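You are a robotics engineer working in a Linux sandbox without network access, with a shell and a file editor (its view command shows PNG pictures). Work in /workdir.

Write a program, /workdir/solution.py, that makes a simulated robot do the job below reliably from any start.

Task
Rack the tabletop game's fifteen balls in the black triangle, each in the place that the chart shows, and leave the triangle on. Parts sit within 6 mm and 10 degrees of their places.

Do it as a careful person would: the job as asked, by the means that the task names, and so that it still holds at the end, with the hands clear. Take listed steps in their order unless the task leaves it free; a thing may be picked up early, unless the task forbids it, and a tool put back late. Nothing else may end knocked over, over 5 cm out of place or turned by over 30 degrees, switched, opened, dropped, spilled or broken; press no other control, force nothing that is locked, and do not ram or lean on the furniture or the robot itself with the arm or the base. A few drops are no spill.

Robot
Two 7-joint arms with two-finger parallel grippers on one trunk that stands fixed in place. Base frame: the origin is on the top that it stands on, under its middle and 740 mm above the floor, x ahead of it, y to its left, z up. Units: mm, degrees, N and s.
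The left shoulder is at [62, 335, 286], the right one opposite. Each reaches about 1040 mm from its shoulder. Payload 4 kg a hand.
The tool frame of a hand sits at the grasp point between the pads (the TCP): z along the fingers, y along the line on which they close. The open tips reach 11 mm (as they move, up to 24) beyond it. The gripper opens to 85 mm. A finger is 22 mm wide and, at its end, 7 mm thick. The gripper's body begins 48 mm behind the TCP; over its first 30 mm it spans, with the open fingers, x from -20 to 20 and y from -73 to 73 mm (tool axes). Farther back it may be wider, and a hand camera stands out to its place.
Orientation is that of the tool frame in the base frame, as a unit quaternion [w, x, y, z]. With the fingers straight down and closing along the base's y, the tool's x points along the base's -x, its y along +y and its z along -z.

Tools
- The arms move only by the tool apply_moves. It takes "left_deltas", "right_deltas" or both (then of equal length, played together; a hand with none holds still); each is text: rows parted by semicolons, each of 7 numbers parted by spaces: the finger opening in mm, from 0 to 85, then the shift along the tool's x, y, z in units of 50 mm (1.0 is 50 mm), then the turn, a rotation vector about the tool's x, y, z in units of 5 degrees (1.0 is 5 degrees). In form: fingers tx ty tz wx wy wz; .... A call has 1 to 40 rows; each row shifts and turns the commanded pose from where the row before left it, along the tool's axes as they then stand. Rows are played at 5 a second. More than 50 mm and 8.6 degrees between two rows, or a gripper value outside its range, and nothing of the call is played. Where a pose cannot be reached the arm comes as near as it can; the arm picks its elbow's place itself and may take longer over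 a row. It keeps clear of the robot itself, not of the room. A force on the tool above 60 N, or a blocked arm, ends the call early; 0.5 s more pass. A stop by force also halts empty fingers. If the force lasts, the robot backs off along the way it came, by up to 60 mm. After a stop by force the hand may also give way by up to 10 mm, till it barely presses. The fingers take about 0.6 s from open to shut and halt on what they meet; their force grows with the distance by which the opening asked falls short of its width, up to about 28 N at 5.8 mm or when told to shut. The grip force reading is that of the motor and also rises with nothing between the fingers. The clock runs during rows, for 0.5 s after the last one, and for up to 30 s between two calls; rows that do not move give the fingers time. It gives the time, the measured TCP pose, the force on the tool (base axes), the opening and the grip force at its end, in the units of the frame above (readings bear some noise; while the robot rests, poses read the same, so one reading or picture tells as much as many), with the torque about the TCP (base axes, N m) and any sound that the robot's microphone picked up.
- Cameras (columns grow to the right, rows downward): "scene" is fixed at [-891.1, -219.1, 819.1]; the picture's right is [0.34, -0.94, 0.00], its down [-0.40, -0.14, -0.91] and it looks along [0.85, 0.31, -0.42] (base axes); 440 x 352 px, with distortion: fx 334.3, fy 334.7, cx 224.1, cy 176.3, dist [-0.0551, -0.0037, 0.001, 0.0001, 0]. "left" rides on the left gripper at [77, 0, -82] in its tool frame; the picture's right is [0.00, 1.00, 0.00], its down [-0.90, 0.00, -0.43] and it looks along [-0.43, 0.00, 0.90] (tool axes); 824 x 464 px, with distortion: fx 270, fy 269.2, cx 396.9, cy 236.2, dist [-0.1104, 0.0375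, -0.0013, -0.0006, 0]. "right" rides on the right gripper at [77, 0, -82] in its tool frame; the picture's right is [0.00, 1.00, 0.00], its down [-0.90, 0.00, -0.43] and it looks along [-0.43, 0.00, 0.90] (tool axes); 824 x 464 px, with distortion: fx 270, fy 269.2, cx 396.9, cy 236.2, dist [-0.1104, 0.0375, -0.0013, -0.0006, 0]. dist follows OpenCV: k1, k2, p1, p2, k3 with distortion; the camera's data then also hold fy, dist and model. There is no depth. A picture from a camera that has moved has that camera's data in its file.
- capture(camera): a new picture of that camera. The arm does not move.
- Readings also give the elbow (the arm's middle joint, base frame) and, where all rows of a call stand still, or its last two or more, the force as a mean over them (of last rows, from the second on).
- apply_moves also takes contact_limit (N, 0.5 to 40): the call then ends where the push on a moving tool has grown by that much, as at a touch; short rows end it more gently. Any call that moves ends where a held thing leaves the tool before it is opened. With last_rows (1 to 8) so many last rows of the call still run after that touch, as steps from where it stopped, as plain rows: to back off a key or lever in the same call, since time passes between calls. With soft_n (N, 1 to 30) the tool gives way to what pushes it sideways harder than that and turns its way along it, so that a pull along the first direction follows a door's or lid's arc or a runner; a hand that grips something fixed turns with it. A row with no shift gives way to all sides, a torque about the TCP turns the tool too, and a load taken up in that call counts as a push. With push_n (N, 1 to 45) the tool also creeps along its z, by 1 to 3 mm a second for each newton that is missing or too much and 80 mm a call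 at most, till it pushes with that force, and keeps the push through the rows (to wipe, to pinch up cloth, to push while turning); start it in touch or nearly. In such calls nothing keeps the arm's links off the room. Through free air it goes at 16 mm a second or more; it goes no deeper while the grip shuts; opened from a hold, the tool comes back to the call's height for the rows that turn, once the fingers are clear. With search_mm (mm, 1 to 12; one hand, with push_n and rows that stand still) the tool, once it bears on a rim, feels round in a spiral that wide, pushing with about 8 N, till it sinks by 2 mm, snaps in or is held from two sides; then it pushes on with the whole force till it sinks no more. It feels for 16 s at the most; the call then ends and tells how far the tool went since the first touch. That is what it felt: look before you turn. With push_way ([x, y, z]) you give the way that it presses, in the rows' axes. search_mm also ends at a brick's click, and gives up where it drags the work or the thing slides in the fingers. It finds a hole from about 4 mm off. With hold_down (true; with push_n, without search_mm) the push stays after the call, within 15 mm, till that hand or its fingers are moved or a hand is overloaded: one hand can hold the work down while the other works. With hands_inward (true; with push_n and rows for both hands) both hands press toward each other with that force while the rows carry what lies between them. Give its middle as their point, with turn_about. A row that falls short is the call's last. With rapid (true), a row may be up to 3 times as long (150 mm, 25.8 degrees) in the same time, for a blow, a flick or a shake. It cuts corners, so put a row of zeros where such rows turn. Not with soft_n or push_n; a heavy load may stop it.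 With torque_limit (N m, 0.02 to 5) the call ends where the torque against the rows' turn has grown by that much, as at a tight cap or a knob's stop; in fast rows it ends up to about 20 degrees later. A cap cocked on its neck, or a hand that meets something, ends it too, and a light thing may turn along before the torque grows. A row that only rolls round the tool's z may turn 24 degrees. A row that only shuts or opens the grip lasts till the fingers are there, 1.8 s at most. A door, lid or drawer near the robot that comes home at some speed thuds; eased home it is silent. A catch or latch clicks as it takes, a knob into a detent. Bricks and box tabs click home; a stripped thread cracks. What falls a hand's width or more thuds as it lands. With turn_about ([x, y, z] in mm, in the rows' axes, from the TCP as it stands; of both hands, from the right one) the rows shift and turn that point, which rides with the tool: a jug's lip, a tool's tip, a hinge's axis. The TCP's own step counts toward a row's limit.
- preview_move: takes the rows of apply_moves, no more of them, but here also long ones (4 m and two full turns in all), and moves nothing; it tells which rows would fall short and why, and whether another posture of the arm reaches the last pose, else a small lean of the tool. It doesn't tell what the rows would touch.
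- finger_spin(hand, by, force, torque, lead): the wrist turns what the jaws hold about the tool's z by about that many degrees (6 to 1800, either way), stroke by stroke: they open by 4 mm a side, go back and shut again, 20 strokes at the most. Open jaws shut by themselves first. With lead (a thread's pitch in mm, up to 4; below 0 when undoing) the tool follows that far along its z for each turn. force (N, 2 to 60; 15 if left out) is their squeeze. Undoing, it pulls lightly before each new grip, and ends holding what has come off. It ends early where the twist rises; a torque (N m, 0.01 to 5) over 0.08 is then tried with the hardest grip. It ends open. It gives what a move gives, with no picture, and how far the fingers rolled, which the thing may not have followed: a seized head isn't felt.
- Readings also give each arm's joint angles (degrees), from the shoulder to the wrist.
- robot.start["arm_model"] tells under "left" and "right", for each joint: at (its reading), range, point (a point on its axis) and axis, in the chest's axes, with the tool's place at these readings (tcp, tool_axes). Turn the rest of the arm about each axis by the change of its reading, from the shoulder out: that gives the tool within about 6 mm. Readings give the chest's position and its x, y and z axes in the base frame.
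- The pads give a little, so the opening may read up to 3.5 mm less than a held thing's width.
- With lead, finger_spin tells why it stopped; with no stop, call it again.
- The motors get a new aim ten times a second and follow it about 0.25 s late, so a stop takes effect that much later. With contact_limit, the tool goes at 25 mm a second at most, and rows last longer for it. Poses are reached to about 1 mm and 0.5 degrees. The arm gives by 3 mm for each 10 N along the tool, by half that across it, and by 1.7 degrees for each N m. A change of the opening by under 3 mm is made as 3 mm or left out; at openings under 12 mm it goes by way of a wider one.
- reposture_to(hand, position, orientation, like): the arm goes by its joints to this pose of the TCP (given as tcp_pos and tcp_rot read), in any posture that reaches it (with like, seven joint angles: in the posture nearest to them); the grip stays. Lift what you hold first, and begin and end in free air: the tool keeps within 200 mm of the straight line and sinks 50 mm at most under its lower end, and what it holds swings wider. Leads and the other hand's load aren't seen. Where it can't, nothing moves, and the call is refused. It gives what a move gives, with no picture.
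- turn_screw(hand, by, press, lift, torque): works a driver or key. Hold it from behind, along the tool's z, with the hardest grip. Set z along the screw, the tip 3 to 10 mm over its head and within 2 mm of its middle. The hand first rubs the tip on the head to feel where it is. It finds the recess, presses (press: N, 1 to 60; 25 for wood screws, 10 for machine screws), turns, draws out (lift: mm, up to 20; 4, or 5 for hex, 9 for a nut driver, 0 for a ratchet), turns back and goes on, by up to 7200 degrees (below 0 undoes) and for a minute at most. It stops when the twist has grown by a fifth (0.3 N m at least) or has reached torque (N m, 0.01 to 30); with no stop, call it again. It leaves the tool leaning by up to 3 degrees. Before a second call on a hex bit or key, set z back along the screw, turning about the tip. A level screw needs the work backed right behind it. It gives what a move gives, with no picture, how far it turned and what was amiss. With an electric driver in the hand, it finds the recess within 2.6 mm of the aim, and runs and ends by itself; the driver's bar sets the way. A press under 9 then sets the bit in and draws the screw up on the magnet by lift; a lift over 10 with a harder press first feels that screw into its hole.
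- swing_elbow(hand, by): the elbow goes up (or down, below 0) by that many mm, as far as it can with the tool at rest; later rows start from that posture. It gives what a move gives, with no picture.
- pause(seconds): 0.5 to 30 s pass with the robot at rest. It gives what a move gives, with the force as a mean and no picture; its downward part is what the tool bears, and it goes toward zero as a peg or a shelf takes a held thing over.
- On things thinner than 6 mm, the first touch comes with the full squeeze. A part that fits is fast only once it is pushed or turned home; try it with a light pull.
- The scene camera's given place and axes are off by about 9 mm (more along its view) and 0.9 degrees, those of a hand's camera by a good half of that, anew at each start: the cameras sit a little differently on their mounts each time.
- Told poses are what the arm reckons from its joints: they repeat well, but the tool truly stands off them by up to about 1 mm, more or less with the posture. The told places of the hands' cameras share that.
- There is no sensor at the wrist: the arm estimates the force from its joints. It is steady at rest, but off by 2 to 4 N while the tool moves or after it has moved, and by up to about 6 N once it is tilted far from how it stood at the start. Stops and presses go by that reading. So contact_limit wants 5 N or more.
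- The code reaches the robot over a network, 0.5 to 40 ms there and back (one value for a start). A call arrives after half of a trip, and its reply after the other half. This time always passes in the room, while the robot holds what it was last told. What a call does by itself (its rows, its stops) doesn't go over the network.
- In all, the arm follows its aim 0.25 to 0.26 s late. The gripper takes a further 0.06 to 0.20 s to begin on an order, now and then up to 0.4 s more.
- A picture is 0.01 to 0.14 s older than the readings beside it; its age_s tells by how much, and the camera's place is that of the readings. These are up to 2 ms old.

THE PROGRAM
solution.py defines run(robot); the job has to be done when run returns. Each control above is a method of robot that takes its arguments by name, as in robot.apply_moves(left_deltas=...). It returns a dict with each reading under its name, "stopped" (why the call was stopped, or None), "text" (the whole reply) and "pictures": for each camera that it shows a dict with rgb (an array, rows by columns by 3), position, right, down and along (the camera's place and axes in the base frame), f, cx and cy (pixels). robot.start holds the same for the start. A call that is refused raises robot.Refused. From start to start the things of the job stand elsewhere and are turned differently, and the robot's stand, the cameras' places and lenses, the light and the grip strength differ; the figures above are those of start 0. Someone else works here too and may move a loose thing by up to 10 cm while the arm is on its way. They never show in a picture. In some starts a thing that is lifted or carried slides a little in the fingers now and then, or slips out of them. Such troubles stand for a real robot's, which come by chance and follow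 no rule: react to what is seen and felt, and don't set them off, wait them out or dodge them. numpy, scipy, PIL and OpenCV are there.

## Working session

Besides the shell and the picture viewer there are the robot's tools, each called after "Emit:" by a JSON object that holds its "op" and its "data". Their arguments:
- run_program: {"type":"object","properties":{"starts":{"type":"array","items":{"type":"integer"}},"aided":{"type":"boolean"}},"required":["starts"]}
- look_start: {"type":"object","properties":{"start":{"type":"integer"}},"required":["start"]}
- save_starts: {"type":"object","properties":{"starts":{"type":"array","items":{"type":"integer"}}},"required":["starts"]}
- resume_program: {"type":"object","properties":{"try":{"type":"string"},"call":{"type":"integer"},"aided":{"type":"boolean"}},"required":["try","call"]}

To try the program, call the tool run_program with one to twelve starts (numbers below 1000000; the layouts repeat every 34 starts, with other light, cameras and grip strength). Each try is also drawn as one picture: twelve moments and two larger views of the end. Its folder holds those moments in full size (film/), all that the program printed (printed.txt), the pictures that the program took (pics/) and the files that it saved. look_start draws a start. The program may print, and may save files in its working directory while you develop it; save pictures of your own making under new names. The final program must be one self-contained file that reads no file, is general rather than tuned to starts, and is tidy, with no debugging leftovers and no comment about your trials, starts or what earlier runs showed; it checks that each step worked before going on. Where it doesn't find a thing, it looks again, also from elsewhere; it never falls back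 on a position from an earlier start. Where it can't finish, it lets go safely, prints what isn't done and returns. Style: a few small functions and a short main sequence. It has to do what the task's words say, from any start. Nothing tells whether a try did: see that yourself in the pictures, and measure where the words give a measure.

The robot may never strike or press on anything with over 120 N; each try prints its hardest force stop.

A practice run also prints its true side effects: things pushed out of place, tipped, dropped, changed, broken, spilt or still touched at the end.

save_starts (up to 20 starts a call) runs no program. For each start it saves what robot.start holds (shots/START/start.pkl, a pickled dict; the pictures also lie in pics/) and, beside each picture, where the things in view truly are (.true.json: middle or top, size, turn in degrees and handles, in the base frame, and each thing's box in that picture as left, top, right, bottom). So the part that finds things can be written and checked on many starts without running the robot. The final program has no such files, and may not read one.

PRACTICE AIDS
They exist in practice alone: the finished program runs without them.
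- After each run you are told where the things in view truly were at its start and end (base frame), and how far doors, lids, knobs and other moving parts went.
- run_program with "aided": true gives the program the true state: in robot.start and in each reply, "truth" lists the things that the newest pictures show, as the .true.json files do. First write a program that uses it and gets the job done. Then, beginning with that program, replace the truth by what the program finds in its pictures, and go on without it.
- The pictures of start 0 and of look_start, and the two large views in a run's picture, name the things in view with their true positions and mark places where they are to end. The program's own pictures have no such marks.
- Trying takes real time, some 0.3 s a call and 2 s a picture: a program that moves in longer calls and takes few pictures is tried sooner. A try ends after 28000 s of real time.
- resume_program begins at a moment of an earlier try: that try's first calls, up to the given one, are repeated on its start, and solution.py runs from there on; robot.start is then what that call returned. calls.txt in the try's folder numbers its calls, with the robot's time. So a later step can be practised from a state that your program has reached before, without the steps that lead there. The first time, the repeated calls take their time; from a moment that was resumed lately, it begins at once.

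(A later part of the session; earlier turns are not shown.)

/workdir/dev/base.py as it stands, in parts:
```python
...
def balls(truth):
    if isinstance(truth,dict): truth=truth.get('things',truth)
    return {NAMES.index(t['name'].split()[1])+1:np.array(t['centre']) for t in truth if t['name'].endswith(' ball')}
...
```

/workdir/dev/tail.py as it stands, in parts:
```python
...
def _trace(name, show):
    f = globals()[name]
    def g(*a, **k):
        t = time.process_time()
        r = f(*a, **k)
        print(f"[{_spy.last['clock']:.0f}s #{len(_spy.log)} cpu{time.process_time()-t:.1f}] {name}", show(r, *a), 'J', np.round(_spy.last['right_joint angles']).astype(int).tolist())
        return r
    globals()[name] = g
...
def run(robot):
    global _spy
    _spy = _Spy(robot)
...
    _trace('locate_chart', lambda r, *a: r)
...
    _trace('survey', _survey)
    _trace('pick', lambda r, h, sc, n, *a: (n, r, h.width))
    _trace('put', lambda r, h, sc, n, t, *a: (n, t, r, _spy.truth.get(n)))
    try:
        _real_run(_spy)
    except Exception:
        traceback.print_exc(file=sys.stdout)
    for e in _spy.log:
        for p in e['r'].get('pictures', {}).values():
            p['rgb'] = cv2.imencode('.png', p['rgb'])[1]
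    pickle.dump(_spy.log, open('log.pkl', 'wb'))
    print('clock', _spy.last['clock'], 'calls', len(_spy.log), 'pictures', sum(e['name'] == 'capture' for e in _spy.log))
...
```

```bash
cd /workdir; sed -i 's/^BAR = 0.8$/BAR = 0.92/; s/spots, score = spots\[score > 0.1\], score\[score > 0.1\]/spots, score = spots[score > 0.07], score[score > 0.07]/' dev/main.py
python - <<'EOF'
s=open('/workdir/dev/tail.py').read()
s=s.replace("""    _trace('locate_table', lambda r, *a: r[0])""","""    _trace('locate_table', lambda r, *a: r)""")
s=s.replace("""    _trace('calibrate', lambda r, h, *a: (r, h.mount))""","""    _trace('calibrate', lambda r, h, *a: ((r.table, r.triangle), h.mount))
    _trace('roll', lambda r, h, sc, n, way: (n, sc.balls[n], way, _spy.truth.get(n)))""")
s=s.replace("""    print('.' * 1500)""","""    print('.' * 2000)""")
open('/workdir/dev/tail.py','w').write(s)
EOF
cat dev/main.py dev/tail.py > solution.py; python -c "import solution"; sed -n '/^def locate_table/,$p' dev/main.py | head -90; rm -rf runs/010*/pics
```

```text
def locate_table(hand):
    hand.unfold(at_level(SHOULDER + [420, 130], 330), attitude(0))
    views, table = [], None
    for ahead, left in ((480, 170), (350, 330), (600, 0), (400, -150)):
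        views.append(hand.look_at(at_level(SHOULDER + [ahead, left], CLOTH_HEIGHT), 430, attitude(-90, (0, 8))))
        table = find_table(views, CLOTH_HEIGHT)
        if table and views[-1].sees(resting_spots(table)).mean() > 0.9:
            break
    if table is None:
        raise Unfinished("the pool table was not found")
    return table


def locate_chart(hand, table):
    """Looks along the bench beside the game until the chart has been read."""
    for distance, lean in ((380, 50), (330, 42)):
        for along in (60, 160, -60, -180, 280):
            target = at_level(table.spot([along, table.half[1] + 190]), 95)
            chart = read_chart(hand.look_at(target, distance, attitude(-90, (0, lean))))
            if chart:
                return chart
    raise Unfinished("the chart could not be read")


def calibrate(hand, table):
    """Finds the camera's true mount and the cloth's height from the same balls seen from many sides."""
    views = [hand.look_at(table.spot([along, 0]), distance, attitude(yaw, lean)) for along, distance, yaw, lean in (
        (-80, 260, -135, (-10, 10)), (-80, 330, -90, (-15, 15)), (-80, 240, -45, (0, 0)), (-80, 290, 0, (-25, 0)),
        (40, 260, 0, (18, 0)), (-80, 240, 45, (-5, 10)), (-80, 330, 90, (-10, -15)), (-80, 260, 135, (-10, -10)))]

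    def misses(guess):
        centres = at_level(guess[7:].reshape(-1, 2), guess[6])
        for view in views:
            view.remount(guess[:6])
        return np.concatenate([np.subtract(view.pixels(centres[n - 1]), pixel) for view, n, pixel in sightings]
                              + [guess[:6] / [20, 20, 20, 3, 3, 3]])

    for _ in range(2):
        found = [find_balls([view], table, resting_spots(table)) for view in views]
        sightings = [(view, n, view.pixels(balls[n])) for view, balls in zip(views, found) for n in balls]
        known = [np.median([balls[n][:2] for balls in found if n in balls] or [table.middle], 0) for n in range(1, 16)]
        fit = least_squares(misses, np.r_[hand.mount, table.rest, np.ravel(known)], loss="cauchy", f_scale=0.7).x
        hand.mount, table.cloth, miss = fit[:6], fit[6] - RADIUS, np.median(abs(misses(fit)))
    if len(sightings) < 30 or miss > 1:
        raise Unfinished("the camera could not be calibrated")
    table = find_table(views, table.cloth) or table
    return Scene(table, find_triangle(views, table), find_balls(views, table, resting_spots(table)))


def survey(hand, scene):
    """Finds the table, the triangle and the balls anew, looking from elsewhere while something is missing."""
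    table, triangle, before, best = scene.table, scene.triangle, scene.balls, None
    for yaw, aside in ((0, 0), (0, 25), (45, -25), (-45, 0)):
        above = at_level(triangle.middle if triangle else table.spot([table.half[0] / 2, 0]), table.rest)
        views = [hand.look_from(above + [10, aside, 215], attitude(yaw, (17, 0))),
                 hand.look_from(above + [-90, -aside, 290], attitude(yaw, (15, 0))),
                 hand.look_from(table.spot([10, aside]) + 300 * UP, attitude(yaw, (-12, 0)))]
        if abs(hand.joints[2] - POSTURE[2]) > 45:
            hand.unfold(hand.point, hand.turn)
        seen = find_table(views, table.cloth)
        table = seen if seen and length(seen.middle - table.middle) > 20 else table
        triangle = find_triangle(views, table)
        if triangle and length(triangle.middle - above[:2]) < 40:
            scene = Scene(table, triangle, find_balls(views, table, resting_spots(table, triangle), before))
            if len(scene.balls) == 15 or any(map(scene.raised, scene.balls)):
                return scene
            best = scene if best is None or len(scene.balls) >= len(best.balls) else best
    if best is None or not best.balls:
        raise Unfinished("the triangle and the balls were not found")
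    return best


def best_approach(scene, number, centre, opening, yaws=range(-90, 91, 10)):
    """The attitude that lets the fingers come lowest round a ball there, and how far short they stay."""
    finger = np.array([[x, side * y, GRIP_DEPTH - back] for x in np.linspace(-11, 11, 9) for side in (-1, 1)
                       for y in np.linspace(RADIUS, opening / 2 + 7, 5) for back in (0, 12)])

    def shortfall(yaw):
        points = centre + reaching(centre, yaw).apply(finger)
        return max(0.0, (scene.height(points, number) - points[:, 2]).max())

    yaw = min(yaws, key=lambda yaw: shortfall(yaw) + abs(yaw) / 100)
    return reaching(centre, yaw), shortfall(yaw)


def can_grip(scene, number, centre):
    return best_approach(scene, number, centre, AROUND + 2)[1] < 1


def pick(hand, scene, number):
```

```bash
cd /workdir && wc -l dev/main.py dev/tail.py && cat dev/main.py
```

```text
  758 dev/main.py
   56 dev/tail.py
  814 total
"""Racks the fifteen balls of the tabletop pool game in the triangle, as the chart shows.

The right hand does the work and its camera the seeing. Before each ball the whole table is looked
over anew, so whatever has rolled, slipped or been moved is dealt with as it lies. Units: mm, degrees.
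"""
from dataclasses import dataclass, replace

import cv2
import numpy as np
from scipy.optimize import least_squares, linear_sum_assignment
from scipy.spatial.transform import Rotation

# The game.
RADIUS = 19.0
CLOTH_HEIGHT = 50.0                     # nominal; measured with the camera
RAIL_HEIGHT, CUSHION_WIDTH, POCKET_INSET = 26.0, 22.0, 34.0
WALL_HEIGHT, WALL_INNER, WALL_OUTER = 24.0, 21.0, 28.0      # radii about the corner balls
PITCH = 38.7                            # shares the triangle's slack among the balls
CHART_PITCH = 0.158                     # of a side of the chart's outline
CLOTH = np.array([0.59, 0.19, 0.20])    # colours are shares of the balls' white
PAINTS = np.array([[0.88, 0.72, 0.12], [0.19, 0.27, 0.66], [0.82, 0.19, 0.16],    # yellow, blue, red
                   [0.28, 0.19, 0.47], [0.90, 0.49, 0.20], [0.17, 0.45, 0.29],    # purple, orange, green
                   [0.40, 0.18, 0.18], [0.17, 0.16, 0.17]])                       # maroon, black
WHITE = len(PAINTS)
# Places as (row, seat), in an order that leaves the fingers room; only the middle is shut in.
PLACES = [(4, 2), (3, 2), (4, 3), (3, 1), (4, 1), (3, 3), (3, 0), (4, 4), (4, 0),
          (1, 1), (1, 0), (2, 2), (2, 0), (0, 0), (2, 1)]
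LATTICE = np.array([[(row - 8 / 3) * 0.75 ** 0.5, seat - row / 2] for row, seat in PLACES])

# The robot.
SHOULDER = np.array([62.0, -335.0])
POSTURE = [0, 25, -15, 90, 10, 60, -30]
WRIST, WRIST_NEAR, WRIST_FAR = 328.0, 310.0, 700.0
CAMERA = np.array([77.0, 0.0, -82.0])
TIP, GRIP_DEPTH = 23.0, 4.5             # the tips pass the TCP and a held ball's middle by these
SHUT_TIP = 5.5                          # the shut tips pass that middle by this
HOLD = np.array([0.0, 0.0, TIP - GRIP_DEPTH])
WIDE, AROUND, LOOSE, SHUT = 85, 48, 43, 0
UP = np.array([0.0, 0.0, 1.0])
CARRY = 46.0                            # lifts a ball clear of the others
STROKE = 13.0                           # the fingertips can roll a ball this far
TOLERANCE = 4.5
BAR = 0.92


class Unfinished(Exception):
    """The job cannot go on."""


# ---------------------------------------------------------------- geometry

def length(v):
    return np.linalg.norm(v, axis=-1)


def unit(v):
    return v / length(v)[..., None]


def circle(count):
    angle = np.arange(count) * 2 * np.pi / count
    return np.stack([np.cos(angle), np.sin(angle)], -1)


def turned(points, degrees):
    c, s = np.cos(np.radians(degrees)), np.sin(np.radians(degrees))
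    return np.asarray(points) @ np.array([[c, s], [-s, c]])


def at_level(points, z):
    points = np.asarray(points, float)[..., :2]
    return np.concatenate([points, np.full_like(points[..., :1], z)], -1)


def grid(middle, half, step):
    axes = [np.arange(-h, h + step / 2, step) + m for m, h in zip(middle, half)]
    return np.stack(np.meshgrid(*axes, indexing="ij"), -1)


def robust_fit(design, values, scale):
    """Linear fit that ignores outliers."""
    weight = np.ones(len(values))
    for width in scale * np.array([4, 3, 2, 1.5, 1, 1]):
        weighted = design.T * weight
        fit = np.linalg.solve(weighted @ design + 1e-2 * np.eye(design.shape[1]), weighted @ values)
        weight = 1 / (1 + ((values - design @ fit) / width) ** 2) ** 2
    return fit


@dataclass
class Table:
    """The cloth and cushions: a rectangle whose long side lies along the angle."""
    middle: np.ndarray
    angle: float
    half: np.ndarray
    cloth: float = CLOTH_HEIGHT

    @property
    def rest(self):
        return self.cloth + RADIUS

    def spot(self, offsets):
        return at_level(self.middle + turned(offsets, self.angle), self.rest)

    def room(self, points):
        """Distance to the nearest cushion."""
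        return (self.half - CUSHION_WIDTH - abs(turned(points[..., :2] - self.middle, -self.angle))).min(-1)

    def pockets(self):
        return self.spot(grid((0, 0), (1, 1), 1)[:, ::2].reshape(-1, 2) * (self.half - POCKET_INSET))


@dataclass
class Triangle:
    """The angle points from the leading corner to the back row."""
    middle: np.ndarray
    angle: float

    def places(self):
        return self.middle + turned(LATTICE * PITCH, self.angle)

    def offset(self, points):
        """The way to the points from the nearest spot of the triangle that the corner balls span."""
        local = turned(points[..., :2] - self.middle, -self.angle)
        normals, sides = circle(3), turned(circle(3), 90)
        facing = (local @ normals.T).argmax(-1)
        out, along = (local * normals[facing]).sum(-1), (local * sides[facing]).sum(-1)
        out = np.maximum(out - 4 * RADIUS / 3 ** 0.5, 0)
        along = along - np.clip(along, -4 * RADIUS, 4 * RADIUS)
        return turned(out[..., None] * normals[facing] + along[..., None] * sides[facing], self.angle)

    def reach(self, points):
        return length(self.offset(points))

    def overlap(self, centres):
        """How deep balls that lie on the cloth there would cut into the wall."""
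        reach = self.reach(centres)
        return np.minimum(reach + RADIUS - WALL_INNER, WALL_OUTER + RADIUS - reach)


@dataclass
class Scene:
    table: Table
    triangle: Triangle
    balls: dict

    def others(self, number):
        return np.reshape([centre for n, centre in self.balls.items() if n != number], (-1, 3))

    def raised(self, number):
        return self.balls[number][2] > self.table.rest + 1

    def overhead(self, point):
        """The spot above the point at which a carried ball clears everything."""
        return at_level(point, self.others(None)[:, 2].max() + CARRY)

    def gap(self, centres, number):
        """Room between the ball of that number, were it at the centres, and the nearest other."""
        return length(centres[..., None, :] - self.others(number)).min(-1, initial=1000) - 2 * RADIUS

    def height(self, points, number, margin=1.2):
        """Top of whatever stands under the points, but for the ball of that number."""
        top = self.table.cloth + margin + RAIL_HEIGHT * (self.table.room(points) < margin)
        reach = self.triangle.reach(points)
        top += WALL_HEIGHT * ((reach > WALL_INNER - margin) & (reach < WALL_OUTER + margin))
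        others = self.others(number)
        dome = (RADIUS + margin) ** 2 - length(points[..., None, :2] - others[:, :2]) ** 2
        return np.maximum(top, np.where(dome > 0, others[:, 2] + abs(dome) ** 0.5, 0).max(-1, initial=0))


# ---------------------------------------------------------------- seeing

class View:
    """A picture of the hand camera: its colours scaled by the cloth's, its place corrected for its mount."""

    def __init__(self, picture, mount, opening=WIDE):
        self.picture, self.opening = picture, opening
        rgb = cv2.GaussianBlur(picture["rgb"].astype(np.float32), (0, 0), 0.7)
        red = rgb[rgb[..., 0] > 2.5 * rgb[..., 1] + 10]
        self.rgb = np.float32(rgb * CLOTH / (np.median(red, 0) + 0.1) if len(red) > 5000 else rgb / 200)
        self.remount(mount)

    def remount(self, mount):
        told = np.array([self.picture[axis] for axis in ("right", "down", "along")]).T
        self.axes = told @ Rotation.from_rotvec(mount[3:], degrees=True).as_matrix()
        self.eye = self.picture["position"] + told @ mount[:3]

    def pixels(self, points):
        lens = self.picture
        k1, k2, p1, p2, k3 = lens["dist"]
        x, y, z = np.moveaxis((points - self.eye) @ self.axes, -1, 0)
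        x, y = x / np.maximum(z, 1), y / np.maximum(z, 1)
        r = x * x + y * y
        gain = 1 + r * (k1 + r * (k2 + r * k3))
        return (lens["f"] * (x * gain + 2 * p1 * x * y + p2 * (r + 2 * x * x)) + lens["cx"],
                lens["fy"] * (y * gain + 2 * p2 * x * y + p1 * (r + 2 * y * y)) + lens["cy"])

    def sees(self, points):
        """True for points that are in the picture and above or between the fingers."""
        u, v = self.pixels(points)
        between = (abs(u - self.picture["cx"]) < self.opening) & (v < 440)
        return (u > 2) & (u < self.rgb.shape[1] - 3) & (v > 2) & ((v < 268) | between)

    def sees_ball(self, centres):
        return self.sees(self.across(centres, circle(8))).all(-1)

    def colours(self, points):
        u, v = (np.float32(a).reshape(len(points), -1) for a in self.pixels(points))
        return cv2.remap(self.rgb, u, v, cv2.INTER_LINEAR).reshape(points.shape)

    def weight(self, centres):
        """Near balls that are seen from above count most; those not wholly in view, not at all."""
        way = self.eye - centres
        return self.sees_ball(centres) * unit(way)[..., 2] ** 8 * (200 / length(way)) ** 2

    def across(self, centres, offsets):
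        """Points seen at the offsets, in radii, from the middle of balls at the centres."""
        sight = centres - self.eye
        first = unit(np.cross(sight, self.axes[:, 1]))
        size = RADIUS / np.sqrt(1 - (RADIUS / length(sight)) ** 2)
        face = np.stack([first, unit(np.cross(sight, first))], -2) * size[..., None, None]
        return centres[..., None, :] + offsets @ face


def redness(views, points):
    """Share of the views that show the cloth's red at the points; a half where none shows them."""
    red, seen = 0.005, 0.01
    for view in views:
        colour, sees = view.colours(points), view.sees(points)
        ratio = colour[..., 0] / (colour[..., 1] + 0.015)
        red, seen = red + sees * np.clip(1.15 * ratio - 1.5, 0, 1), seen + sees
    return np.float32(red / seen)


def edge_offsets(profiles, steps, reach):
    """Place of the clearest change of colour near the middle of each profile."""
    slope = abs(np.gradient(profiles, axis=1))
    peak = (slope * np.exp(-0.5 * (steps / reach) ** 2)).argmax(1)
    near = np.clip(peak, 2, len(steps) - 3)[:, None] + np.arange(-2, 3)
    weight = np.take_along_axis(slope, near, 1) ** 4 + 1e-20
    return (steps[near] * weight).sum(1) / weight.sum(1)


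def find_table(views, cloth):
    """The largest red patch, if it is large enough to be the game."""
    points = at_level(grid(SHOULDER + [500, 100], (600, 600), 4), cloth + RAIL_HEIGHT * 0.7)
    red = cv2.morphologyEx(np.uint8(redness(views, points) > 0.6), cv2.MORPH_OPEN, np.ones((3, 3)))
    count, labels, stats, _ = cv2.connectedComponentsWithStats(red)
    if count < 2 or stats[1:, cv2.CC_STAT_AREA].max() < 4000:
        return None
    patch = points[labels == 1 + stats[1:, cv2.CC_STAT_AREA].argmax()]
    middle, size, angle = cv2.minAreaRect(np.float32(patch[:, :2]))
    angle += 90 * (size[0] < size[1])
    return Table(np.array(middle), (angle + 90) % 180 - 90, np.array(sorted(size)[::-1]) / 2, cloth)


def find_triangle(views, table):
    """The dark wall on the red cloth; the corner that points down the table leads."""
    top = table.cloth + WALL_HEIGHT
    points = at_level(table.spot(grid((0, 0), table.half, 3)), top)
    red, best = redness(views, points), (0.45, None)
    for angle in range(0, 120, 3):
        reach = Triangle(np.zeros(2), angle).reach(grid((0, 0), (129, 129), 3))
        wall, outside = abs(reach - 24.5) < 3, abs(reach - 35) < 4
        match = cv2.filter2D(red, -1, outside / outside.sum() - wall / wall.sum())
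        if match.max() > best[0]:
            best = match.max(), Triangle(points.reshape(-1, 3)[match.argmax(), :2], angle + table.angle)
    triangle = best[1]
    if triangle is not None:
        view = min(views, key=lambda v: length(v.eye - at_level(triangle.middle, top)))
        fit_wall(view, triangle, top)
        triangle.angle += 120 * (turned(circle(3), triangle.angle) @ (triangle.middle - table.middle)).argmax()
    return triangle


def fit_wall(view, triangle, top):
    """Moves the triangle onto the outer edge of its wall in the picture."""
    steps = np.linspace(-6, 6, 49)
    for reach in (4, 2, 1.5):
        around = triangle.middle + 115 * circle(240)
        normal = unit(triangle.offset(around))
        edge = around - triangle.offset(around) + normal * WALL_OUTER
        profile = at_level(edge[:, None] + normal[:, None] * steps[:, None], top)
        seen = view.sees(profile).all(1)
        colour = view.colours(profile)
        offsets = edge_offsets(colour[..., 0] - colour[..., 1], steps, reach)
        lever = (turned(edge - triangle.middle, 90) * normal).sum(1) * np.pi / 180
        fit = robust_fit(np.c_[normal, lever, np.ones(240)][seen], offsets[seen], 0.7)
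        triangle.middle, triangle.angle = triangle.middle + fit[:2], triangle.angle + fit[2]


def blend(views, centres, measure):
    """The weighted mean of measure(view, centres) over the views that show a ball at each centre."""
    total, count = np.zeros((len(centres), 1)), 1e-9
    for view in views:
        weight = view.weight(centres)[:, None]
        seen = np.flatnonzero(weight)
        if len(seen):
            values = np.concatenate([measure(view, centres[part]) for part in np.array_split(seen, len(seen) // 2000 + 1)])
            spread = np.zeros((len(centres), values.size // len(seen)))
            spread[seen] = values.reshape(len(seen), -1)
            total, count = total + spread * weight, count + weight
    return total / count


def roundness(views, centres, band):
    """How much the views show a ball's outline, to within that share of its radius: about 1 at best."""
    def measure(view, centres):
        inner, outer = (np.log(view.colours(view.across(centres, circle(36) * size)) + 0.1)
                        for size in (1 - band, 1 + band))
        radial = length(outer - inner) ** 2
        around = sum(length(np.roll(ring, 1, 1) - ring) ** 2 for ring in (inner, outer)) / 2
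        return ((radial - around) / (radial + around + 0.04)).mean(1)

    return blend(views, centres, measure)[:, 0]


def pinpoint(views, centre, half, axes=np.eye(3)):
    """The centre, moved along the axes by half at most, at which the ball's outline is sharpest."""
    points = centre + grid(np.zeros(len(half)), half, 0.7).reshape(-1, len(half)) @ axes[:len(half)]
    sharpness = roundness(views, points, 0.03)
    weight = np.exp((sharpness - sharpness.max()) / 0.02)
    return weight @ points / weight.sum()


def paints(colours):
    """For each colour a row that is true for its paint, lit or shaded, or for WHITE."""
    def hue(colours):
        return colours - 0.8 * colours.mean(-1, keepdims=True)

    nearest = length(hue(colours)[..., None, :] - hue(np.r_[PAINTS, 0.68 * PAINTS])).argmin(-1) % len(PAINTS)
    white = (colours.min(-1) > 0.5) | (colours.min(-1) > np.maximum(0.38, 0.8 * colours.max(-1)))
    return np.where(white, WHITE, nearest)[..., None] == np.arange(WHITE + 1)


def disc(radius):
    points = grid((0, 0), (1, 1), 0.1).reshape(-1, 2) * radius
< truncated lines 342-468 >
....clip(length(way), WRIST_NEAR, WRIST_FAR)
    return attitude(yaw, unit(way) * np.degrees(np.arcsin(np.clip(beyond / WRIST, -0.6, 0.6))))


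class Hand:
    """An arm. Its point is the spot between the fingers where the middle of a held ball is."""

    def __init__(self, robot, side):
        self.robot, self.side = robot, side
        self.mount = np.zeros(6)
        self.opening = WIDE
        self.point, self.turn = np.zeros(3), Rotation.identity()
        self.note(robot.start, trust=1.0)

    def note(self, reading, trust=0.4):
        """Draws the reckoned pose toward the read one, fully if the arm has not followed."""
        self.width, self.joints = reading[self.side + "_width"], reading[self.side + "_joint angles"]
        turn = Rotation.from_quat(np.roll(reading[self.side + "_tcp_rot"], -1))
        miss = reading[self.side + "_tcp_pos"] + turn.apply(HOLD) - self.point
        twist = (turn * self.turn.inv()).as_rotvec(degrees=True)
        followed = not reading["stopped"] and length(miss) < 4 and length(twist) < 3
        trust = trust if followed else 1.0
        self.point = self.point + trust * miss
        self.turn = Rotation.from_rotvec(trust * twist, degrees=True) * self.turn
        return followed

    def move(self, point, turn=None, opening=None, speed=200, **limits):
        """Takes the point along a straight line; tells whether it got there."""
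        turn = self.turn if turn is None else turn
        self.opening = self.opening if opening is None else opening
        spin = (self.turn.inv() * turn).as_rotvec(degrees=True)
        count = int(max(length(point - self.point) * 5 / speed, length(spin) / 7)) + 1
        shares = np.append(np.arange(count + 1) / count, 1)[:, None]
        turns = self.turn * Rotation.from_rotvec(shares * spin, degrees=True)
        tcps = self.point + shares * (point - self.point) - turns.apply(HOLD)
        rows = np.c_[np.full(count + 1, self.opening), turns[:-1].inv().apply(np.diff(tcps, axis=0)) / 50,
                     np.diff(shares, axis=0) * spin / 5]
        for part in np.array_split(rows, len(rows) // 40 + 1):
            text = "; ".join(" ".join(f"{value:.5f}" for value in row) for row in part)
            reading = self.robot.apply_moves(**{self.side + "_deltas": text}, **limits)
            if reading["stopped"]:
                break
        self.point, self.turn = np.array(point, float), turn
        return self.note(reading)

    def set_fingers(self, opening):
        self.opening = opening
        self.note(self.robot.apply_moves(**{self.side + "_deltas": f"{opening} 0 0 0 0 0 0"}), trust=0.0)

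    def rise(self, z, **options):
        if self.point[2] < z:
            self.move(at_level(self.point, z), **options)

    def unfold(self, point, turn):
        """Goes to the pose with the elbow up and every joint far from its ends."""
        self.note(self.robot.reposture_to(hand=self.side, position=(point - turn.apply(HOLD)).tolist(),
                                          orientation=np.roll(turn.as_quat(), 1).tolist(), like=POSTURE), trust=1.0)

    def holds_ball(self):
        return self.opening == SHUT and abs(self.width - 2 * RADIUS) < 4

    def look(self):
        return View(self.robot.capture(camera=self.side)["pictures"][self.side], self.mount, self.opening)

    def look_from(self, eye, turn):
        self.move(eye + turn.apply(HOLD - CAMERA), turn, WIDE)
        return self.look()

    def look_at(self, target, distance, turn):
        """A view with the target in the middle of the part that the fingers leave free."""
        return self.look_from(target - distance * turn.apply([-0.14, 0, 0.99]), turn)


# ---------------------------------------------------------------- the steps

def clear_left_arm(robot):
    left = Hand(robot, "left")
    left.rise(440)
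    left.move(np.array([380.0, 270.0, 440.0]))


def locate_table(hand):
    hand.unfold(at_level(SHOULDER + [420, 130], 330), attitude(0))
    views, table = [], None
    for ahead, left in ((480, 170), (350, 330), (600, 0), (400, -150)):
        views.append(hand.look_at(at_level(SHOULDER + [ahead, left], CLOTH_HEIGHT), 430, attitude(-90, (0, 8))))
        table = find_table(views, CLOTH_HEIGHT)
        if table and views[-1].sees(resting_spots(table)).mean() > 0.9:
            break
    if table is None:
        raise Unfinished("the pool table was not found")
    return table


def locate_chart(hand, table):
    """Looks along the bench beside the game until the chart has been read."""
    for distance, lean in ((380, 50), (330, 42)):
        for along in (60, 160, -60, -180, 280):
            target = at_level(table.spot([along, table.half[1] + 190]), 95)
            chart = read_chart(hand.look_at(target, distance, attitude(-90, (0, lean))))
            if chart:
                return chart
    raise Unfinished("the chart could not be read")


def calibrate(hand, table):
    """Finds the camera's true mount and the cloth's height from the same balls seen from many sides."""
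    views = [hand.look_at(table.spot([along, 0]), distance, attitude(yaw, lean)) for along, distance, yaw, lean in (
        (-80, 260, -135, (-10, 10)), (-80, 330, -90, (-15, 15)), (-80, 240, -45, (0, 0)), (-80, 290, 0, (-25, 0)),
        (40, 260, 0, (18, 0)), (-80, 240, 45, (-5, 10)), (-80, 330, 90, (-10, -15)), (-80, 260, 135, (-10, -10)))]

    def misses(guess):
        centres = at_level(guess[7:].reshape(-1, 2), guess[6])
        for view in views:
            view.remount(guess[:6])
        return np.concatenate([np.subtract(view.pixels(centres[n - 1]), pixel) for view, n, pixel in sightings]
                              + [guess[:6] / [20, 20, 20, 3, 3, 3]])

    for _ in range(2):
        found = [find_balls([view], table, resting_spots(table)) for view in views]
        sightings = [(view, n, view.pixels(balls[n])) for view, balls in zip(views, found) for n in balls]
        known = [np.median([balls[n][:2] for balls in found if n in balls] or [table.middle], 0) for n in range(1, 16)]
        fit = least_squares(misses, np.r_[hand.mount, table.rest, np.ravel(known)], loss="cauchy", f_scale=0.7).x
        hand.mount, table.cloth, miss = fit[:6], fit[6] - RADIUS, np.median(abs(misses(fit)))
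    if len(sightings) < 30 or miss > 1:
        raise Unfinished("the camera could not be calibrated")
    table = find_table(views, table.cloth) or table
    return Scene(table, find_triangle(views, table), find_balls(views, table, resting_spots(table)))


def survey(hand, scene):
    """Finds the table, the triangle and the balls anew, looking from elsewhere while something is missing."""
    table, triangle, before, best = scene.table, scene.triangle, scene.balls, None
    for yaw, aside in ((0, 0), (0, 25), (45, -25), (-45, 0)):
        above = at_level(triangle.middle if triangle else table.spot([table.half[0] / 2, 0]), table.rest)
        views = [hand.look_from(above + [10, aside, 215], attitude(yaw, (17, 0))),
                 hand.look_from(above + [-90, -aside, 290], attitude(yaw, (15, 0))),
                 hand.look_from(table.spot([10, aside]) + 300 * UP, attitude(yaw, (-12, 0)))]
        if abs(hand.joints[2] - POSTURE[2]) > 45:
            hand.unfold(hand.point, hand.turn)
        seen = find_table(views, table.cloth)
        table = seen if seen and length(seen.middle - table.middle) > 20 else table
        triangle = find_triangle(views, table)
        if triangle and length(triangle.middle - above[:2]) < 40:
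            scene = Scene(table, triangle, find_balls(views, table, resting_spots(table, triangle), before))
            if len(scene.balls) == 15 or any(map(scene.raised, scene.balls)):
                return scene
            best = scene if best is None or len(scene.balls) >= len(best.balls) else best
    if best is None or not best.balls:
        raise Unfinished("the triangle and the balls were not found")
    return best


def best_approach(scene, number, centre, opening, yaws=range(-90, 91, 10)):
    """The attitude that lets the fingers come lowest round a ball there, and how far short they stay."""
    finger = np.array([[x, side * y, GRIP_DEPTH - back] for x in np.linspace(-11, 11, 9) for side in (-1, 1)
                       for y in np.linspace(RADIUS, opening / 2 + 7, 5) for back in (0, 12)])

    def shortfall(yaw):
        points = centre + reaching(centre, yaw).apply(finger)
        return max(0.0, (scene.height(points, number) - points[:, 2]).max())

    yaw = min(yaws, key=lambda yaw: shortfall(yaw) + abs(yaw) / 100)
    return reaching(centre, yaw), shortfall(yaw)


def can_grip(scene, number, centre):
    return best_approach(scene, number, centre, AROUND + 2)[1] < 1


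def pick(hand, scene, number):
    """Grips and lifts the ball after a last look at it; tells whether it is in the hand."""
    centre = scene.balls[number]
    turn, short = best_approach(scene, number, centre, AROUND + 2)
    hand.move(scene.overhead(centre) + 10 * UP, turn, AROUND)
    near = at_level(grid(centre[:2], (9, 9), 3).reshape(-1, 2), centre[2])
    seen = find_balls([hand.look()], replace(scene.table, cloth=centre[2] - RADIUS), near)
    seen = [ball for n, ball in seen.items() if n % 8 == number % 8 and length(ball - centre) < 6]
    if seen and hand.move(seen[0] + short * UP, speed=25, contact_limit=10):
        hand.set_fingers(SHUT)
        if not hand.holds_ball():
            hand.set_fingers(AROUND)
    hand.move(scene.overhead(hand.point), speed=80)
    return hand.holds_ball()


def wall_in_place(view, scene):
    around = scene.triangle.middle + 115 * circle(90)
    offset = scene.triangle.offset(around)
    wall = at_level(around - offset + unit(offset) * (WALL_INNER + WALL_OUTER) / 2, scene.table.cloth + WALL_HEIGHT)
    return np.mean(redness([view], wall)[view.sees(wall)] > 0.6) < 0.25


def put(hand, scene, number, target):
    """Carries the held ball to the target and lets it go as low as the fingers have room, if all is well there."""
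    racking = scene.triangle.reach(target) < WALL_INNER
    turn, short = best_approach(scene, number, target, LOOSE, (scene.triangle.angle + np.array([90, 150, 210])) % 180 - 90)
    hand.move(scene.overhead(target), turn, speed=120)
    if hand.holds_ball():
        view = hand.look()
        if racking and not wall_in_place(view, scene):
            return False
        slid = turn.inv().apply(pinpoint([view], hand.point, (7, 7), turn.as_matrix().T[[0, 2]]) - hand.point)
        release = target + (short + 0.3) * UP - turn.apply(np.sign(slid) * np.maximum(abs(slid) - 2, 0) * [1, 0, 0])
        hand.move(release + 12 * UP, speed=25, contact_limit=8) and hand.move(release, speed=15, contact_limit=8)
        if racking and hand.holds_ball() and hand.point[2] > release[2] + 8:
            hand.move(scene.overhead(hand.point), speed=60)
            return False
    scene.balls[number] = at_level(hand.point, scene.table.rest)
    hand.set_fingers(LOOSE)
    hand.move(scene.overhead(hand.point) + 30 * UP, speed=70)
    return True


def parking(scene, number):
    """The nearest spot on the open cloth with room all round."""
    spots = resting_spots(scene.table)
    room = np.min([scene.gap(spots, number), scene.table.room(spots) - 45, scene.triangle.reach(spots) - 55], 0)
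    return spots[(np.minimum(room, 28) - length(spots - scene.balls[number]) / 100).argmax()]


def carry(hand, scene, number, target=None):
    """Takes the ball to the target, or to the open cloth if there is none or it proves to be blocked."""
    if pick(hand, scene, number) and (target is None or not put(hand, scene, number, target)):
        put(hand, scene, number, parking(scene, number))


def roll(hand, scene, number, way):
    """Presses the ball down on the cloth with the shut fingertips and rolls it that way."""
    centre = at_level(scene.balls[number], scene.table.rest)
    turn = reaching(centre, (np.degrees(np.arctan2(way[1], way[0])) + 90) % 180 - 90)
    along = way - turn.apply(UP) * (turn.apply(UP) @ way)
    start = centre - turn.apply(UP) * (RADIUS + SHUT_TIP - 1.5) - along / 2
    hand.move(scene.overhead(start), turn, SHUT)
    if hand.move(start, speed=20, contact_limit=14):
        hand.move(start + way + along, speed=12, contact_limit=14)
    hand.move(scene.overhead(hand.point) + 30 * UP, speed=40)


def free_rolls(scene, number):
    """The ways that the ball can be rolled without shoving anything."""
    ways = at_level(np.concatenate([circle(36) * reach for reach in np.arange(3, STROKE + 1)]), 0)
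    path = scene.balls[number] + ways[:, None] * np.linspace(0, 1, 5)[:, None]
    cut = np.maximum(-scene.gap(path, number), scene.triangle.overlap(path))
    return ways[cut.max(1) <= np.maximum(cut[:, 0], 1.0)]


def tidy(hand, scene, targets, strays):
    """One step toward order among the balls that lie in the triangle but not in their places."""
    for n in sorted(filter(scene.raised, strays), key=lambda n: -scene.balls[n][2]):
        if can_grip(scene, n, scene.balls[n]):
            return carry(hand, scene, n)
        return roll(hand, scene, n, np.zeros(3))
    miss = {n: length(targets[n] - scene.balls[n]) for n in strays}
    for n in strays:
        if miss[n] > 2 * STROKE and can_grip(scene, n, scene.balls[n]):
            return carry(hand, scene, n)
    rolls = [(n, way) for n in strays for way in free_rolls(scene, n)]
    gains = [miss[n] - length(targets[n] - scene.balls[n] - way) for n, way in rolls]
    if rolls and max(gains) > 2.5:
        return roll(hand, scene, *rolls[np.argmax(gains)])
    for n in strays + [n for n in reversed(targets) if n in scene.balls]:
        if scene.triangle.reach(scene.balls[n]) < WALL_INNER and can_grip(scene, n, scene.balls[n]):
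            return carry(hand, scene, n)
    raise Unfinished(f"balls {strays} are shut in at wrong places")


def rack_balls(hand, scene, chart):
    for _ in range(70):
        scene = survey(hand, scene)
        targets = dict(zip(chart, at_level(scene.triangle.places(), scene.table.rest)))
        astray = [n for n in chart if n in scene.balls and length(scene.balls[n] - targets[n]) > TOLERANCE]
        strays = [n for n in astray if scene.triangle.reach(scene.balls[n]) < WALL_OUTER + 5]
        if strays:
            tidy(hand, scene, targets, strays)
        elif astray:
            carry(hand, scene, astray[0], targets[astray[0]])
        else:
            break
    left = sorted(astray + [n for n in chart if n not in scene.balls])
    if left:
        raise Unfinished(f"balls {left} are not in their places")


def run(robot):
    hand = Hand(robot, "right")
    try:
        clear_left_arm(robot)
        table = locate_table(hand)
        chart = locate_chart(hand, table)
        rack_balls(hand, calibrate(hand, table), chart)
        print("Done: all fifteen balls are in their places.")
    except (Unfinished, robot.Refused) as trouble:
        print("Not done:", trouble)
    hand.rise(250)
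```

```bash
cd /workdir && cat dev/tail.py && cat dev/logs.py dev/tl.py dev/events.py && ls runs && ls dev
```

```text
# ---- development logging (not part of the final program)
import pickle, time, traceback, sys
np.set_printoptions(precision=1, suppress=True, linewidth=200)
_NAMES='one two three four five six seven eight nine ten eleven twelve thirteen fourteen fifteen'.split()
class _Spy:
    def __init__(s, robot):
        s.r = robot; s.start = robot.start; s.Refused = robot.Refused; s.log = []; s.tag=''; s.truth={}; s.last=robot.start
    def __getattr__(s, name):
        f = getattr(s.r, name)
        def call(**k):
            r = f(**k)
            s.last = r if 'clock' in r else s.last
            if r.get('truth'):
                t = r['truth']; t = t.get('things', t) if isinstance(t, dict) else t
                for x in t:
                    s.truth[_NAMES.index(x['name'].split()[1])+1 if x['name'].endswith(' ball') else x['name']] = np.array(x['centre'])
            who = [fr.name for fr in traceback.extract_stack()[:-1] if fr.filename == __file__ or 'solution' in fr.filename]
            s.log.append(dict(name=name, args=k, who=who, r={a: b for a, b in r.items() if a != 'text'}, truth=dict(s.truth)))
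            if r['stopped']: print('   STOP', who[-3:], r['stopped'], r['right_force'], r['right_tcp_pos'], r['right_width'])
            if 'sound' in r['text'].lower() or 'heard' in r['text'].lower(): print('   SOUND', who[-3:], [l for l in r['text'].splitlines() if 'sound' in l.lower() or 'heard' in l.lower()])
            return r
        return call
def _trace(name, show):
    f = globals()[name]
    def g(*a, **k):
        t = time.process_time()
        r = f(*a, **k)
        print(f"[{_spy.last['clock']:.0f}s #{len(_spy.log)} cpu{time.process_time()-t:.1f}] {name}", show(r, *a), 'J', np.round(_spy.last['right_joint angles']).astype(int).tolist())
        return r
    globals()[name] = g
def _survey(sc, *a):
    e = [c - _spy.truth[n] for n, c in sc.balls.items() if n in _spy.truth]
    return f"n={len(sc.balls)} tri={sc.triangle.middle} {sc.triangle.angle:.1f} " + (f"err mean {np.mean(e,0)} max {length(np.array(e)).max():.1f}" if e else '')
_real_run = run
def run(robot):
    global _spy
    _spy = _Spy(robot)
    _trace('locate_table', lambda r, *a: r)
    _trace('locate_chart', lambda r, *a: r)
    _trace('calibrate', lambda r, h, *a: ((r.table, r.triangle), h.mount))
    _trace('roll', lambda r, h, sc, n, way: (n, sc.balls[n], way, _spy.truth.get(n)))
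    _trace('survey', _survey)
    _trace('pick', lambda r, h, sc, n, *a: (n, r, h.width))
    _trace('put', lambda r, h, sc, n, t, *a: (n, t, r, _spy.truth.get(n)))
    try:
        _real_run(_spy)
    except Exception:
        traceback.print_exc(file=sys.stdout)
    for e in _spy.log:
        for p in e['r'].get('pictures', {}).values():
            p['rgb'] = cv2.imencode('.png', p['rgb'])[1]
    pickle.dump(_spy.log, open('log.pkl', 'wb'))
    print('clock', _spy.last['clock'], 'calls', len(_spy.log), 'pictures', sum(e['name'] == 'capture' for e in _spy.log))
    print('.' * 2000)
import pickle, cv2, glob
def load(run):
    L=pickle.load(open(glob.glob(f'/workdir/runs/{run}/log.pkl')[0],'rb'))
    for e in L:
        for p in e['r'].get('pictures',{}).values():
            p['rgb']=cv2.imdecode(p['rgb'],cv2.IMREAD_UNCHANGED); e['pic']=p
    return L
import sys,pickle,glob,numpy as np
np.set_printoptions(precision=1,suppress=True,linewidth=220)
L=pickle.load(open(glob.glob(f'/workdir/runs/{sys.argv[1]}/log.pkl')[0],'rb'))
a,b=int(sys.argv[2]),int(sys.argv[3]); prev={}
for i,e in enumerate(L):
    r=e['r']; ch={k:v.astype(int).tolist() for k,v in e['truth'].items() if k not in prev and not isinstance(k,int) or k in prev and np.abs(prev[k]-v).max()>1.5}
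    for k,v in e['truth'].items():
        if k not in prev or np.abs(prev[k]-v).max()>1.5: prev[k]=v
    if a<=i<b and (len(sys.argv)<5 or ch): print(i,'>'.join(w for w in e['who'][2:] if w not in('g','call')),r.get('clock',''),r.get('right_tcp_pos',''),r.get('right_width',''),r.get('right_force',''),(r['stopped'] or '')[:20],ch or '')
import sys,pickle,glob,numpy as np
from scipy.spatial.transform import Rotation as R
np.set_printoptions(precision=1,suppress=True,linewidth=220)
for f in sorted(glob.glob(f'/workdir/runs/{sys.argv[1]}/log.pkl')):
    L=pickle.load(open(f,'rb')); print(f.split('/')[-2]); prev={}; offs=[]; cur=None
    for i,e in enumerate(L):
        r=e['r']
        if 'right_tcp_pos' not in r: continue
        p=np.array(r['right_tcp_pos']); t=R.from_quat(np.roll(r['right_tcp_rot'],-1)); now={}
        for x in r.get('truth') or []:
            now[x['name']]=np.array(x['centre'])
        held=None
        if 36<r['right_width']<40 and r['right_finger_force']>3:
            b={k:t.inv().apply(v-p) for k,v in now.items() if 'ball' in k}
            if b:
                k=min(b,key=lambda k:np.linalg.norm(b[k]-[0,0,18]))
                if np.linalg.norm(b[k]-[0,0,18])<20:
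                    held=k
                    if cur is None: cur=[]; offs.append((i,k,cur))
                    cur.append(b[k])
        else: cur=None
            if k in prev and k!=held and np.linalg.norm(v-prev[k][0])>6 and min(np.linalg.norm((p-v)[:2]),np.linalg.norm((p-prev[k][0])[:2]))>110 : print('   moved far from hand',i,prev[k][1],e['who'][-3:],k,prev[k][0],v)
            prev[k]=(v,i)
    a=np.array([c[0] for _,_,c in offs]); print('  carries',len(offs),'first offset mean',a.mean(0),'sd',a.std(0),'max change',max(np.ptp(c,axis=0).max() for _,_,c in offs).round(1))
    for i,k,c in offs:
        if np.ptp(c,axis=0).max()>2.3: print('   slide',i,k,*c)
002_start1
004_start1
005_start1
006_start0
006_start1
006_start4
006_start7
007_start1
007_start5
009_start2
010_start10
010_start11
010_start12
010_start3
010_start6
010_start8
base.py
data.py
det.py
e1.py
e2.py
e3.py
e4.py
events.py
geo.py
logs.py
main.py
main_v1.py
t1.py
t10.py
t11.py
t12.py
t13.py
t14.py
t15.py
t16.py
t17.py
t18.py
t19.py
t2.py
t3.py
t4.py
t5.py
t6.py
t7.py
t8.py
t9.py
tail.py
tl.py
vis.py
```

```bash
cd /workdir && sed -n 338,472p dev/main.py
```

```text
    return points[length(points) < radius]


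def paint_shares(view, centres):
    return paints(view.colours(view.across(centres, disc(0.85)))).mean(1)


def ballness(view, centres):
    """About 1 for one paint with a glint or white on it and no cloth showing through."""
    colours = view.colours(view.across(centres, disc(0.85)[::2]))
    shares = paints(colours).mean(1)
    cloth = ((colours[..., 0] > 2.7 * colours[..., 1]) & (colours[..., 0] < 0.72)).mean(1)
    glint = np.clip((colours.min(2).max(1) - 0.3) / 0.2, 0, 1)
    return shares[:, :WHITE].max(1) + shares[:, WHITE] - 0.5 * cloth + 0.5 * (glint - 1)


def stripedness(view, centres):
    """The odds of a stripe: more white than two opposite number spots can account for."""
    def lifted(offsets):
        return np.c_[offsets, np.sqrt(1 - length(offsets) ** 2)]

    outside = abs(lifted(disc(0.96)) @ lifted(np.r_[disc(0.96), 0.99 * circle(40)]).T) < 0.86
    white = paints(view.colours(view.across(centres, disc(0.96))))[..., WHITE]
    return np.clip((white @ (outside / len(outside))).min(1) / 0.18, 0, 1)


def mismatch(shares, striped):
    """How badly the shares of paint and the odds of a stripe fit the balls 1 to 15: 0 at best."""
    paint = shares[:, :WHITE] / np.maximum(shares[:, :WHITE].sum(1, keepdims=True), 0.01)
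    return 1 - paint[:, np.arange(15) % 8] + 0.5 * abs(striped - (np.arange(15) > 7))


def round_things(views, table, spots):
    """Centres of what looks like balls near any of the spots, and a score above 0 for each."""
    score = roundness(views, spots, 0.1) - 0.1 * (spots[:, 2] > table.rest + 1)
    spots, score = spots[score > 0.07], score[score > 0.07]
    score = score + blend(views, spots, ballness)[:, 0] - BAR
    while score.max(initial=0) > 0:
        spot = spots[score.argmax()]
        centre = pinpoint(views, spot, (3.5, 3.5, 8.4) if spot[2] > table.rest + 1 else (3.5, 3.5))
        if spot[2] > table.rest + 1 and centre[2] < table.rest + 9:
            centre = pinpoint(views, at_level(centre, table.rest), (3.5, 3.5))
        yield np.append(centre, score.max())
        sight = unit(max(views, key=lambda view: view.weight(centre)).eye - centre)
        score[(length(spots - centre) < 2 * RADIUS - 3) | (length(np.cross(spots - centre, sight)) < RADIUS)] = 0


def find_balls(views, table, spots, before=()):
    """Number to centre. Of two that look alike, a ball is rather the one that lay there before."""
    found = np.reshape(list(round_things(views, table, spots)), (-1, 4))
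    if not len(found):
        return {}
    centres, scores = found[:, :3], found[:, 3:]
    cost = mismatch(blend(views, centres, paint_shares), blend(views, centres, stripedness))
    for n in before:
        cost[:, n - 1] -= 0.2 * (length(centres - before[n]) < 10)
    return {int(n) + 1: centres[i] for i, n in zip(*linear_sum_assignment(cost - 0.5 * scores)) if cost[i, n] < 0.8}


def resting_spots(table, triangle=None):
    """Where balls can lie: on the cloth and, given the triangle, also heaped up in it."""
    spots = table.spot(grid((0, 0), table.half - CUSHION_WIDTH - RADIUS + 8, 3)).reshape(-1, 3)
    spots = spots[length(spots[:, None] - table.pockets()).min(1) > RADIUS]
    if triangle is None:
        return spots
    heap = spots[triangle.reach(spots) < WALL_OUTER]
    return np.r_[spots[triangle.overlap(spots) < 2], heap + 16 * UP, heap + 31 * UP]


def outlines(image):
    """Corners of the triangles that are drawn in thin lines on a bright ground."""
    grey = cv2.GaussianBlur(image.min(2).astype(np.float32), (0, 0), 0.7)
    ink = grey / np.maximum(cv2.morphologyEx(grey, cv2.MORPH_CLOSE, np.ones((9, 9))), 1)
    for level in (0.8, 0.7, 0.88):
        for contour in cv2.findContours(np.uint8(ink < level), cv2.RETR_LIST, cv2.CHAIN_APPROX_SIMPLE)[0]:
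            hull = np.float32(cv2.convexHull(contour))
            if cv2.contourArea(hull) > 4000:
                area, corners = cv2.minEnclosingTriangle(hull)
                if cv2.contourArea(hull) > 0.97 * area:
                    yield corners.reshape(3, 2)


def chart_discs(image, corners, depths, offsets):
    """Colours at the offsets (down, right; in radii) of the discs; the corners are top, left and right."""
    down, right = np.moveaxis((LATTICE[:, None] + offsets / 2) * CHART_PITCH, -1, 0)
    low = 1 / 3 + down / 3 ** 0.5
    weights = np.stack([1 - 2 * low, low - right, low + right], -1) * depths
    pixels = np.float32(weights @ corners / weights.sum(-1, keepdims=True))
    return cv2.remap(image, pixels[..., 0], pixels[..., 1], cv2.INTER_LINEAR).astype(float)


def read_chart(view):
    """The numbers that the chart shows for PLACES, if this view shows it clearly."""
    lens = view.picture
    matrix = np.array([[lens["f"], 0, lens["cx"]], [0, lens["fy"], lens["cy"]], [0, 0, 1]])
    image = cv2.undistort(lens["rgb"], matrix, np.array(lens["dist"], float))
    spot, band = circle(12) * 0.38, circle(12)[[2, 3, 4, 8, 9, 10]] * 0.72
    best = 0.45, None
    for corners in outlines(image):
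        rays = unit(np.c_[corners, np.ones(3)] @ np.linalg.inv(matrix).T @ view.axes.T)
        order = np.argsort(-rays[:, 2])
        corners = corners[order[[0, 1, 2] if np.linalg.det(rays[order]) < 0 else [0, 2, 1]]]
        slants = np.exp(np.insert(grid((0, 0), (0.4, 0.4), 0.04).reshape(-1, 2), 0, 0, axis=1))
        depths = max(slants, key=lambda d: chart_discs(image, corners, d, spot).min(-1).mean()
                     - chart_discs(image, corners, d, band).min(-1).mean())
        white = np.percentile(chart_discs(image, corners, depths, spot), 80, axis=1)
        ring = chart_discs(image, corners, depths, circle(48) * 0.76) / np.maximum(white[:, None], 1)
        shares = paints(ring).mean(1)
        cost = mismatch(shares, np.clip(shares[:, WHITE:] / 0.4, 0, 1))
        places, numbers = linear_sum_assignment(cost)
        if cost[places, numbers].mean() < best[0] and (cost.argmin(1) == numbers).sum() >= 13:
            best = cost[places, numbers].mean(), [int(n) + 1 for n in numbers]
    return best[1]


# ---------------------------------------------------------------- moving

def attitude(yaw, lean=(0, 0)):
    """Fingers down, the camera toward the yaw, then leaned by that many degrees toward base x and y."""
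    upright = Rotation.from_euler("xz", [180, yaw], degrees=True)
    return Rotation.from_rotvec([lean[1], -lean[0], 0], degrees=True) * upright


def reaching(point, yaw):
    """The attitude of that yaw that leans just enough to keep the arm well within its reach."""
    way = point[:2] - SHOULDER
    beyond = length(way) - np.clip(length(way), WRIST_NEAR, WRIST_FAR)
    return attitude(yaw, unit(way) * np.degrees(np.arcsin(np.clip(beyond / WRIST, -0.6, 0.6))))


class Hand:
    """An arm. Its point is the spot between the fingers where the middle of a held ball is."""

    def __init__(self, robot, side):
        self.robot, self.side = robot, side
```

```bash
cd /workdir && cat dev/main.py dev/tail.py > solution.py && nproc && free -g && df -h /workdir /tmp | tail -2
```

```text
2
               total        used        free      shared  buff/cache   available
Mem:               3           0           3           0           0           3
Swap:              0           0           0
/dev/vda        252G  3.1G   79G   4% /
/dev/vda        252G  3.1G   79G   4% /
```

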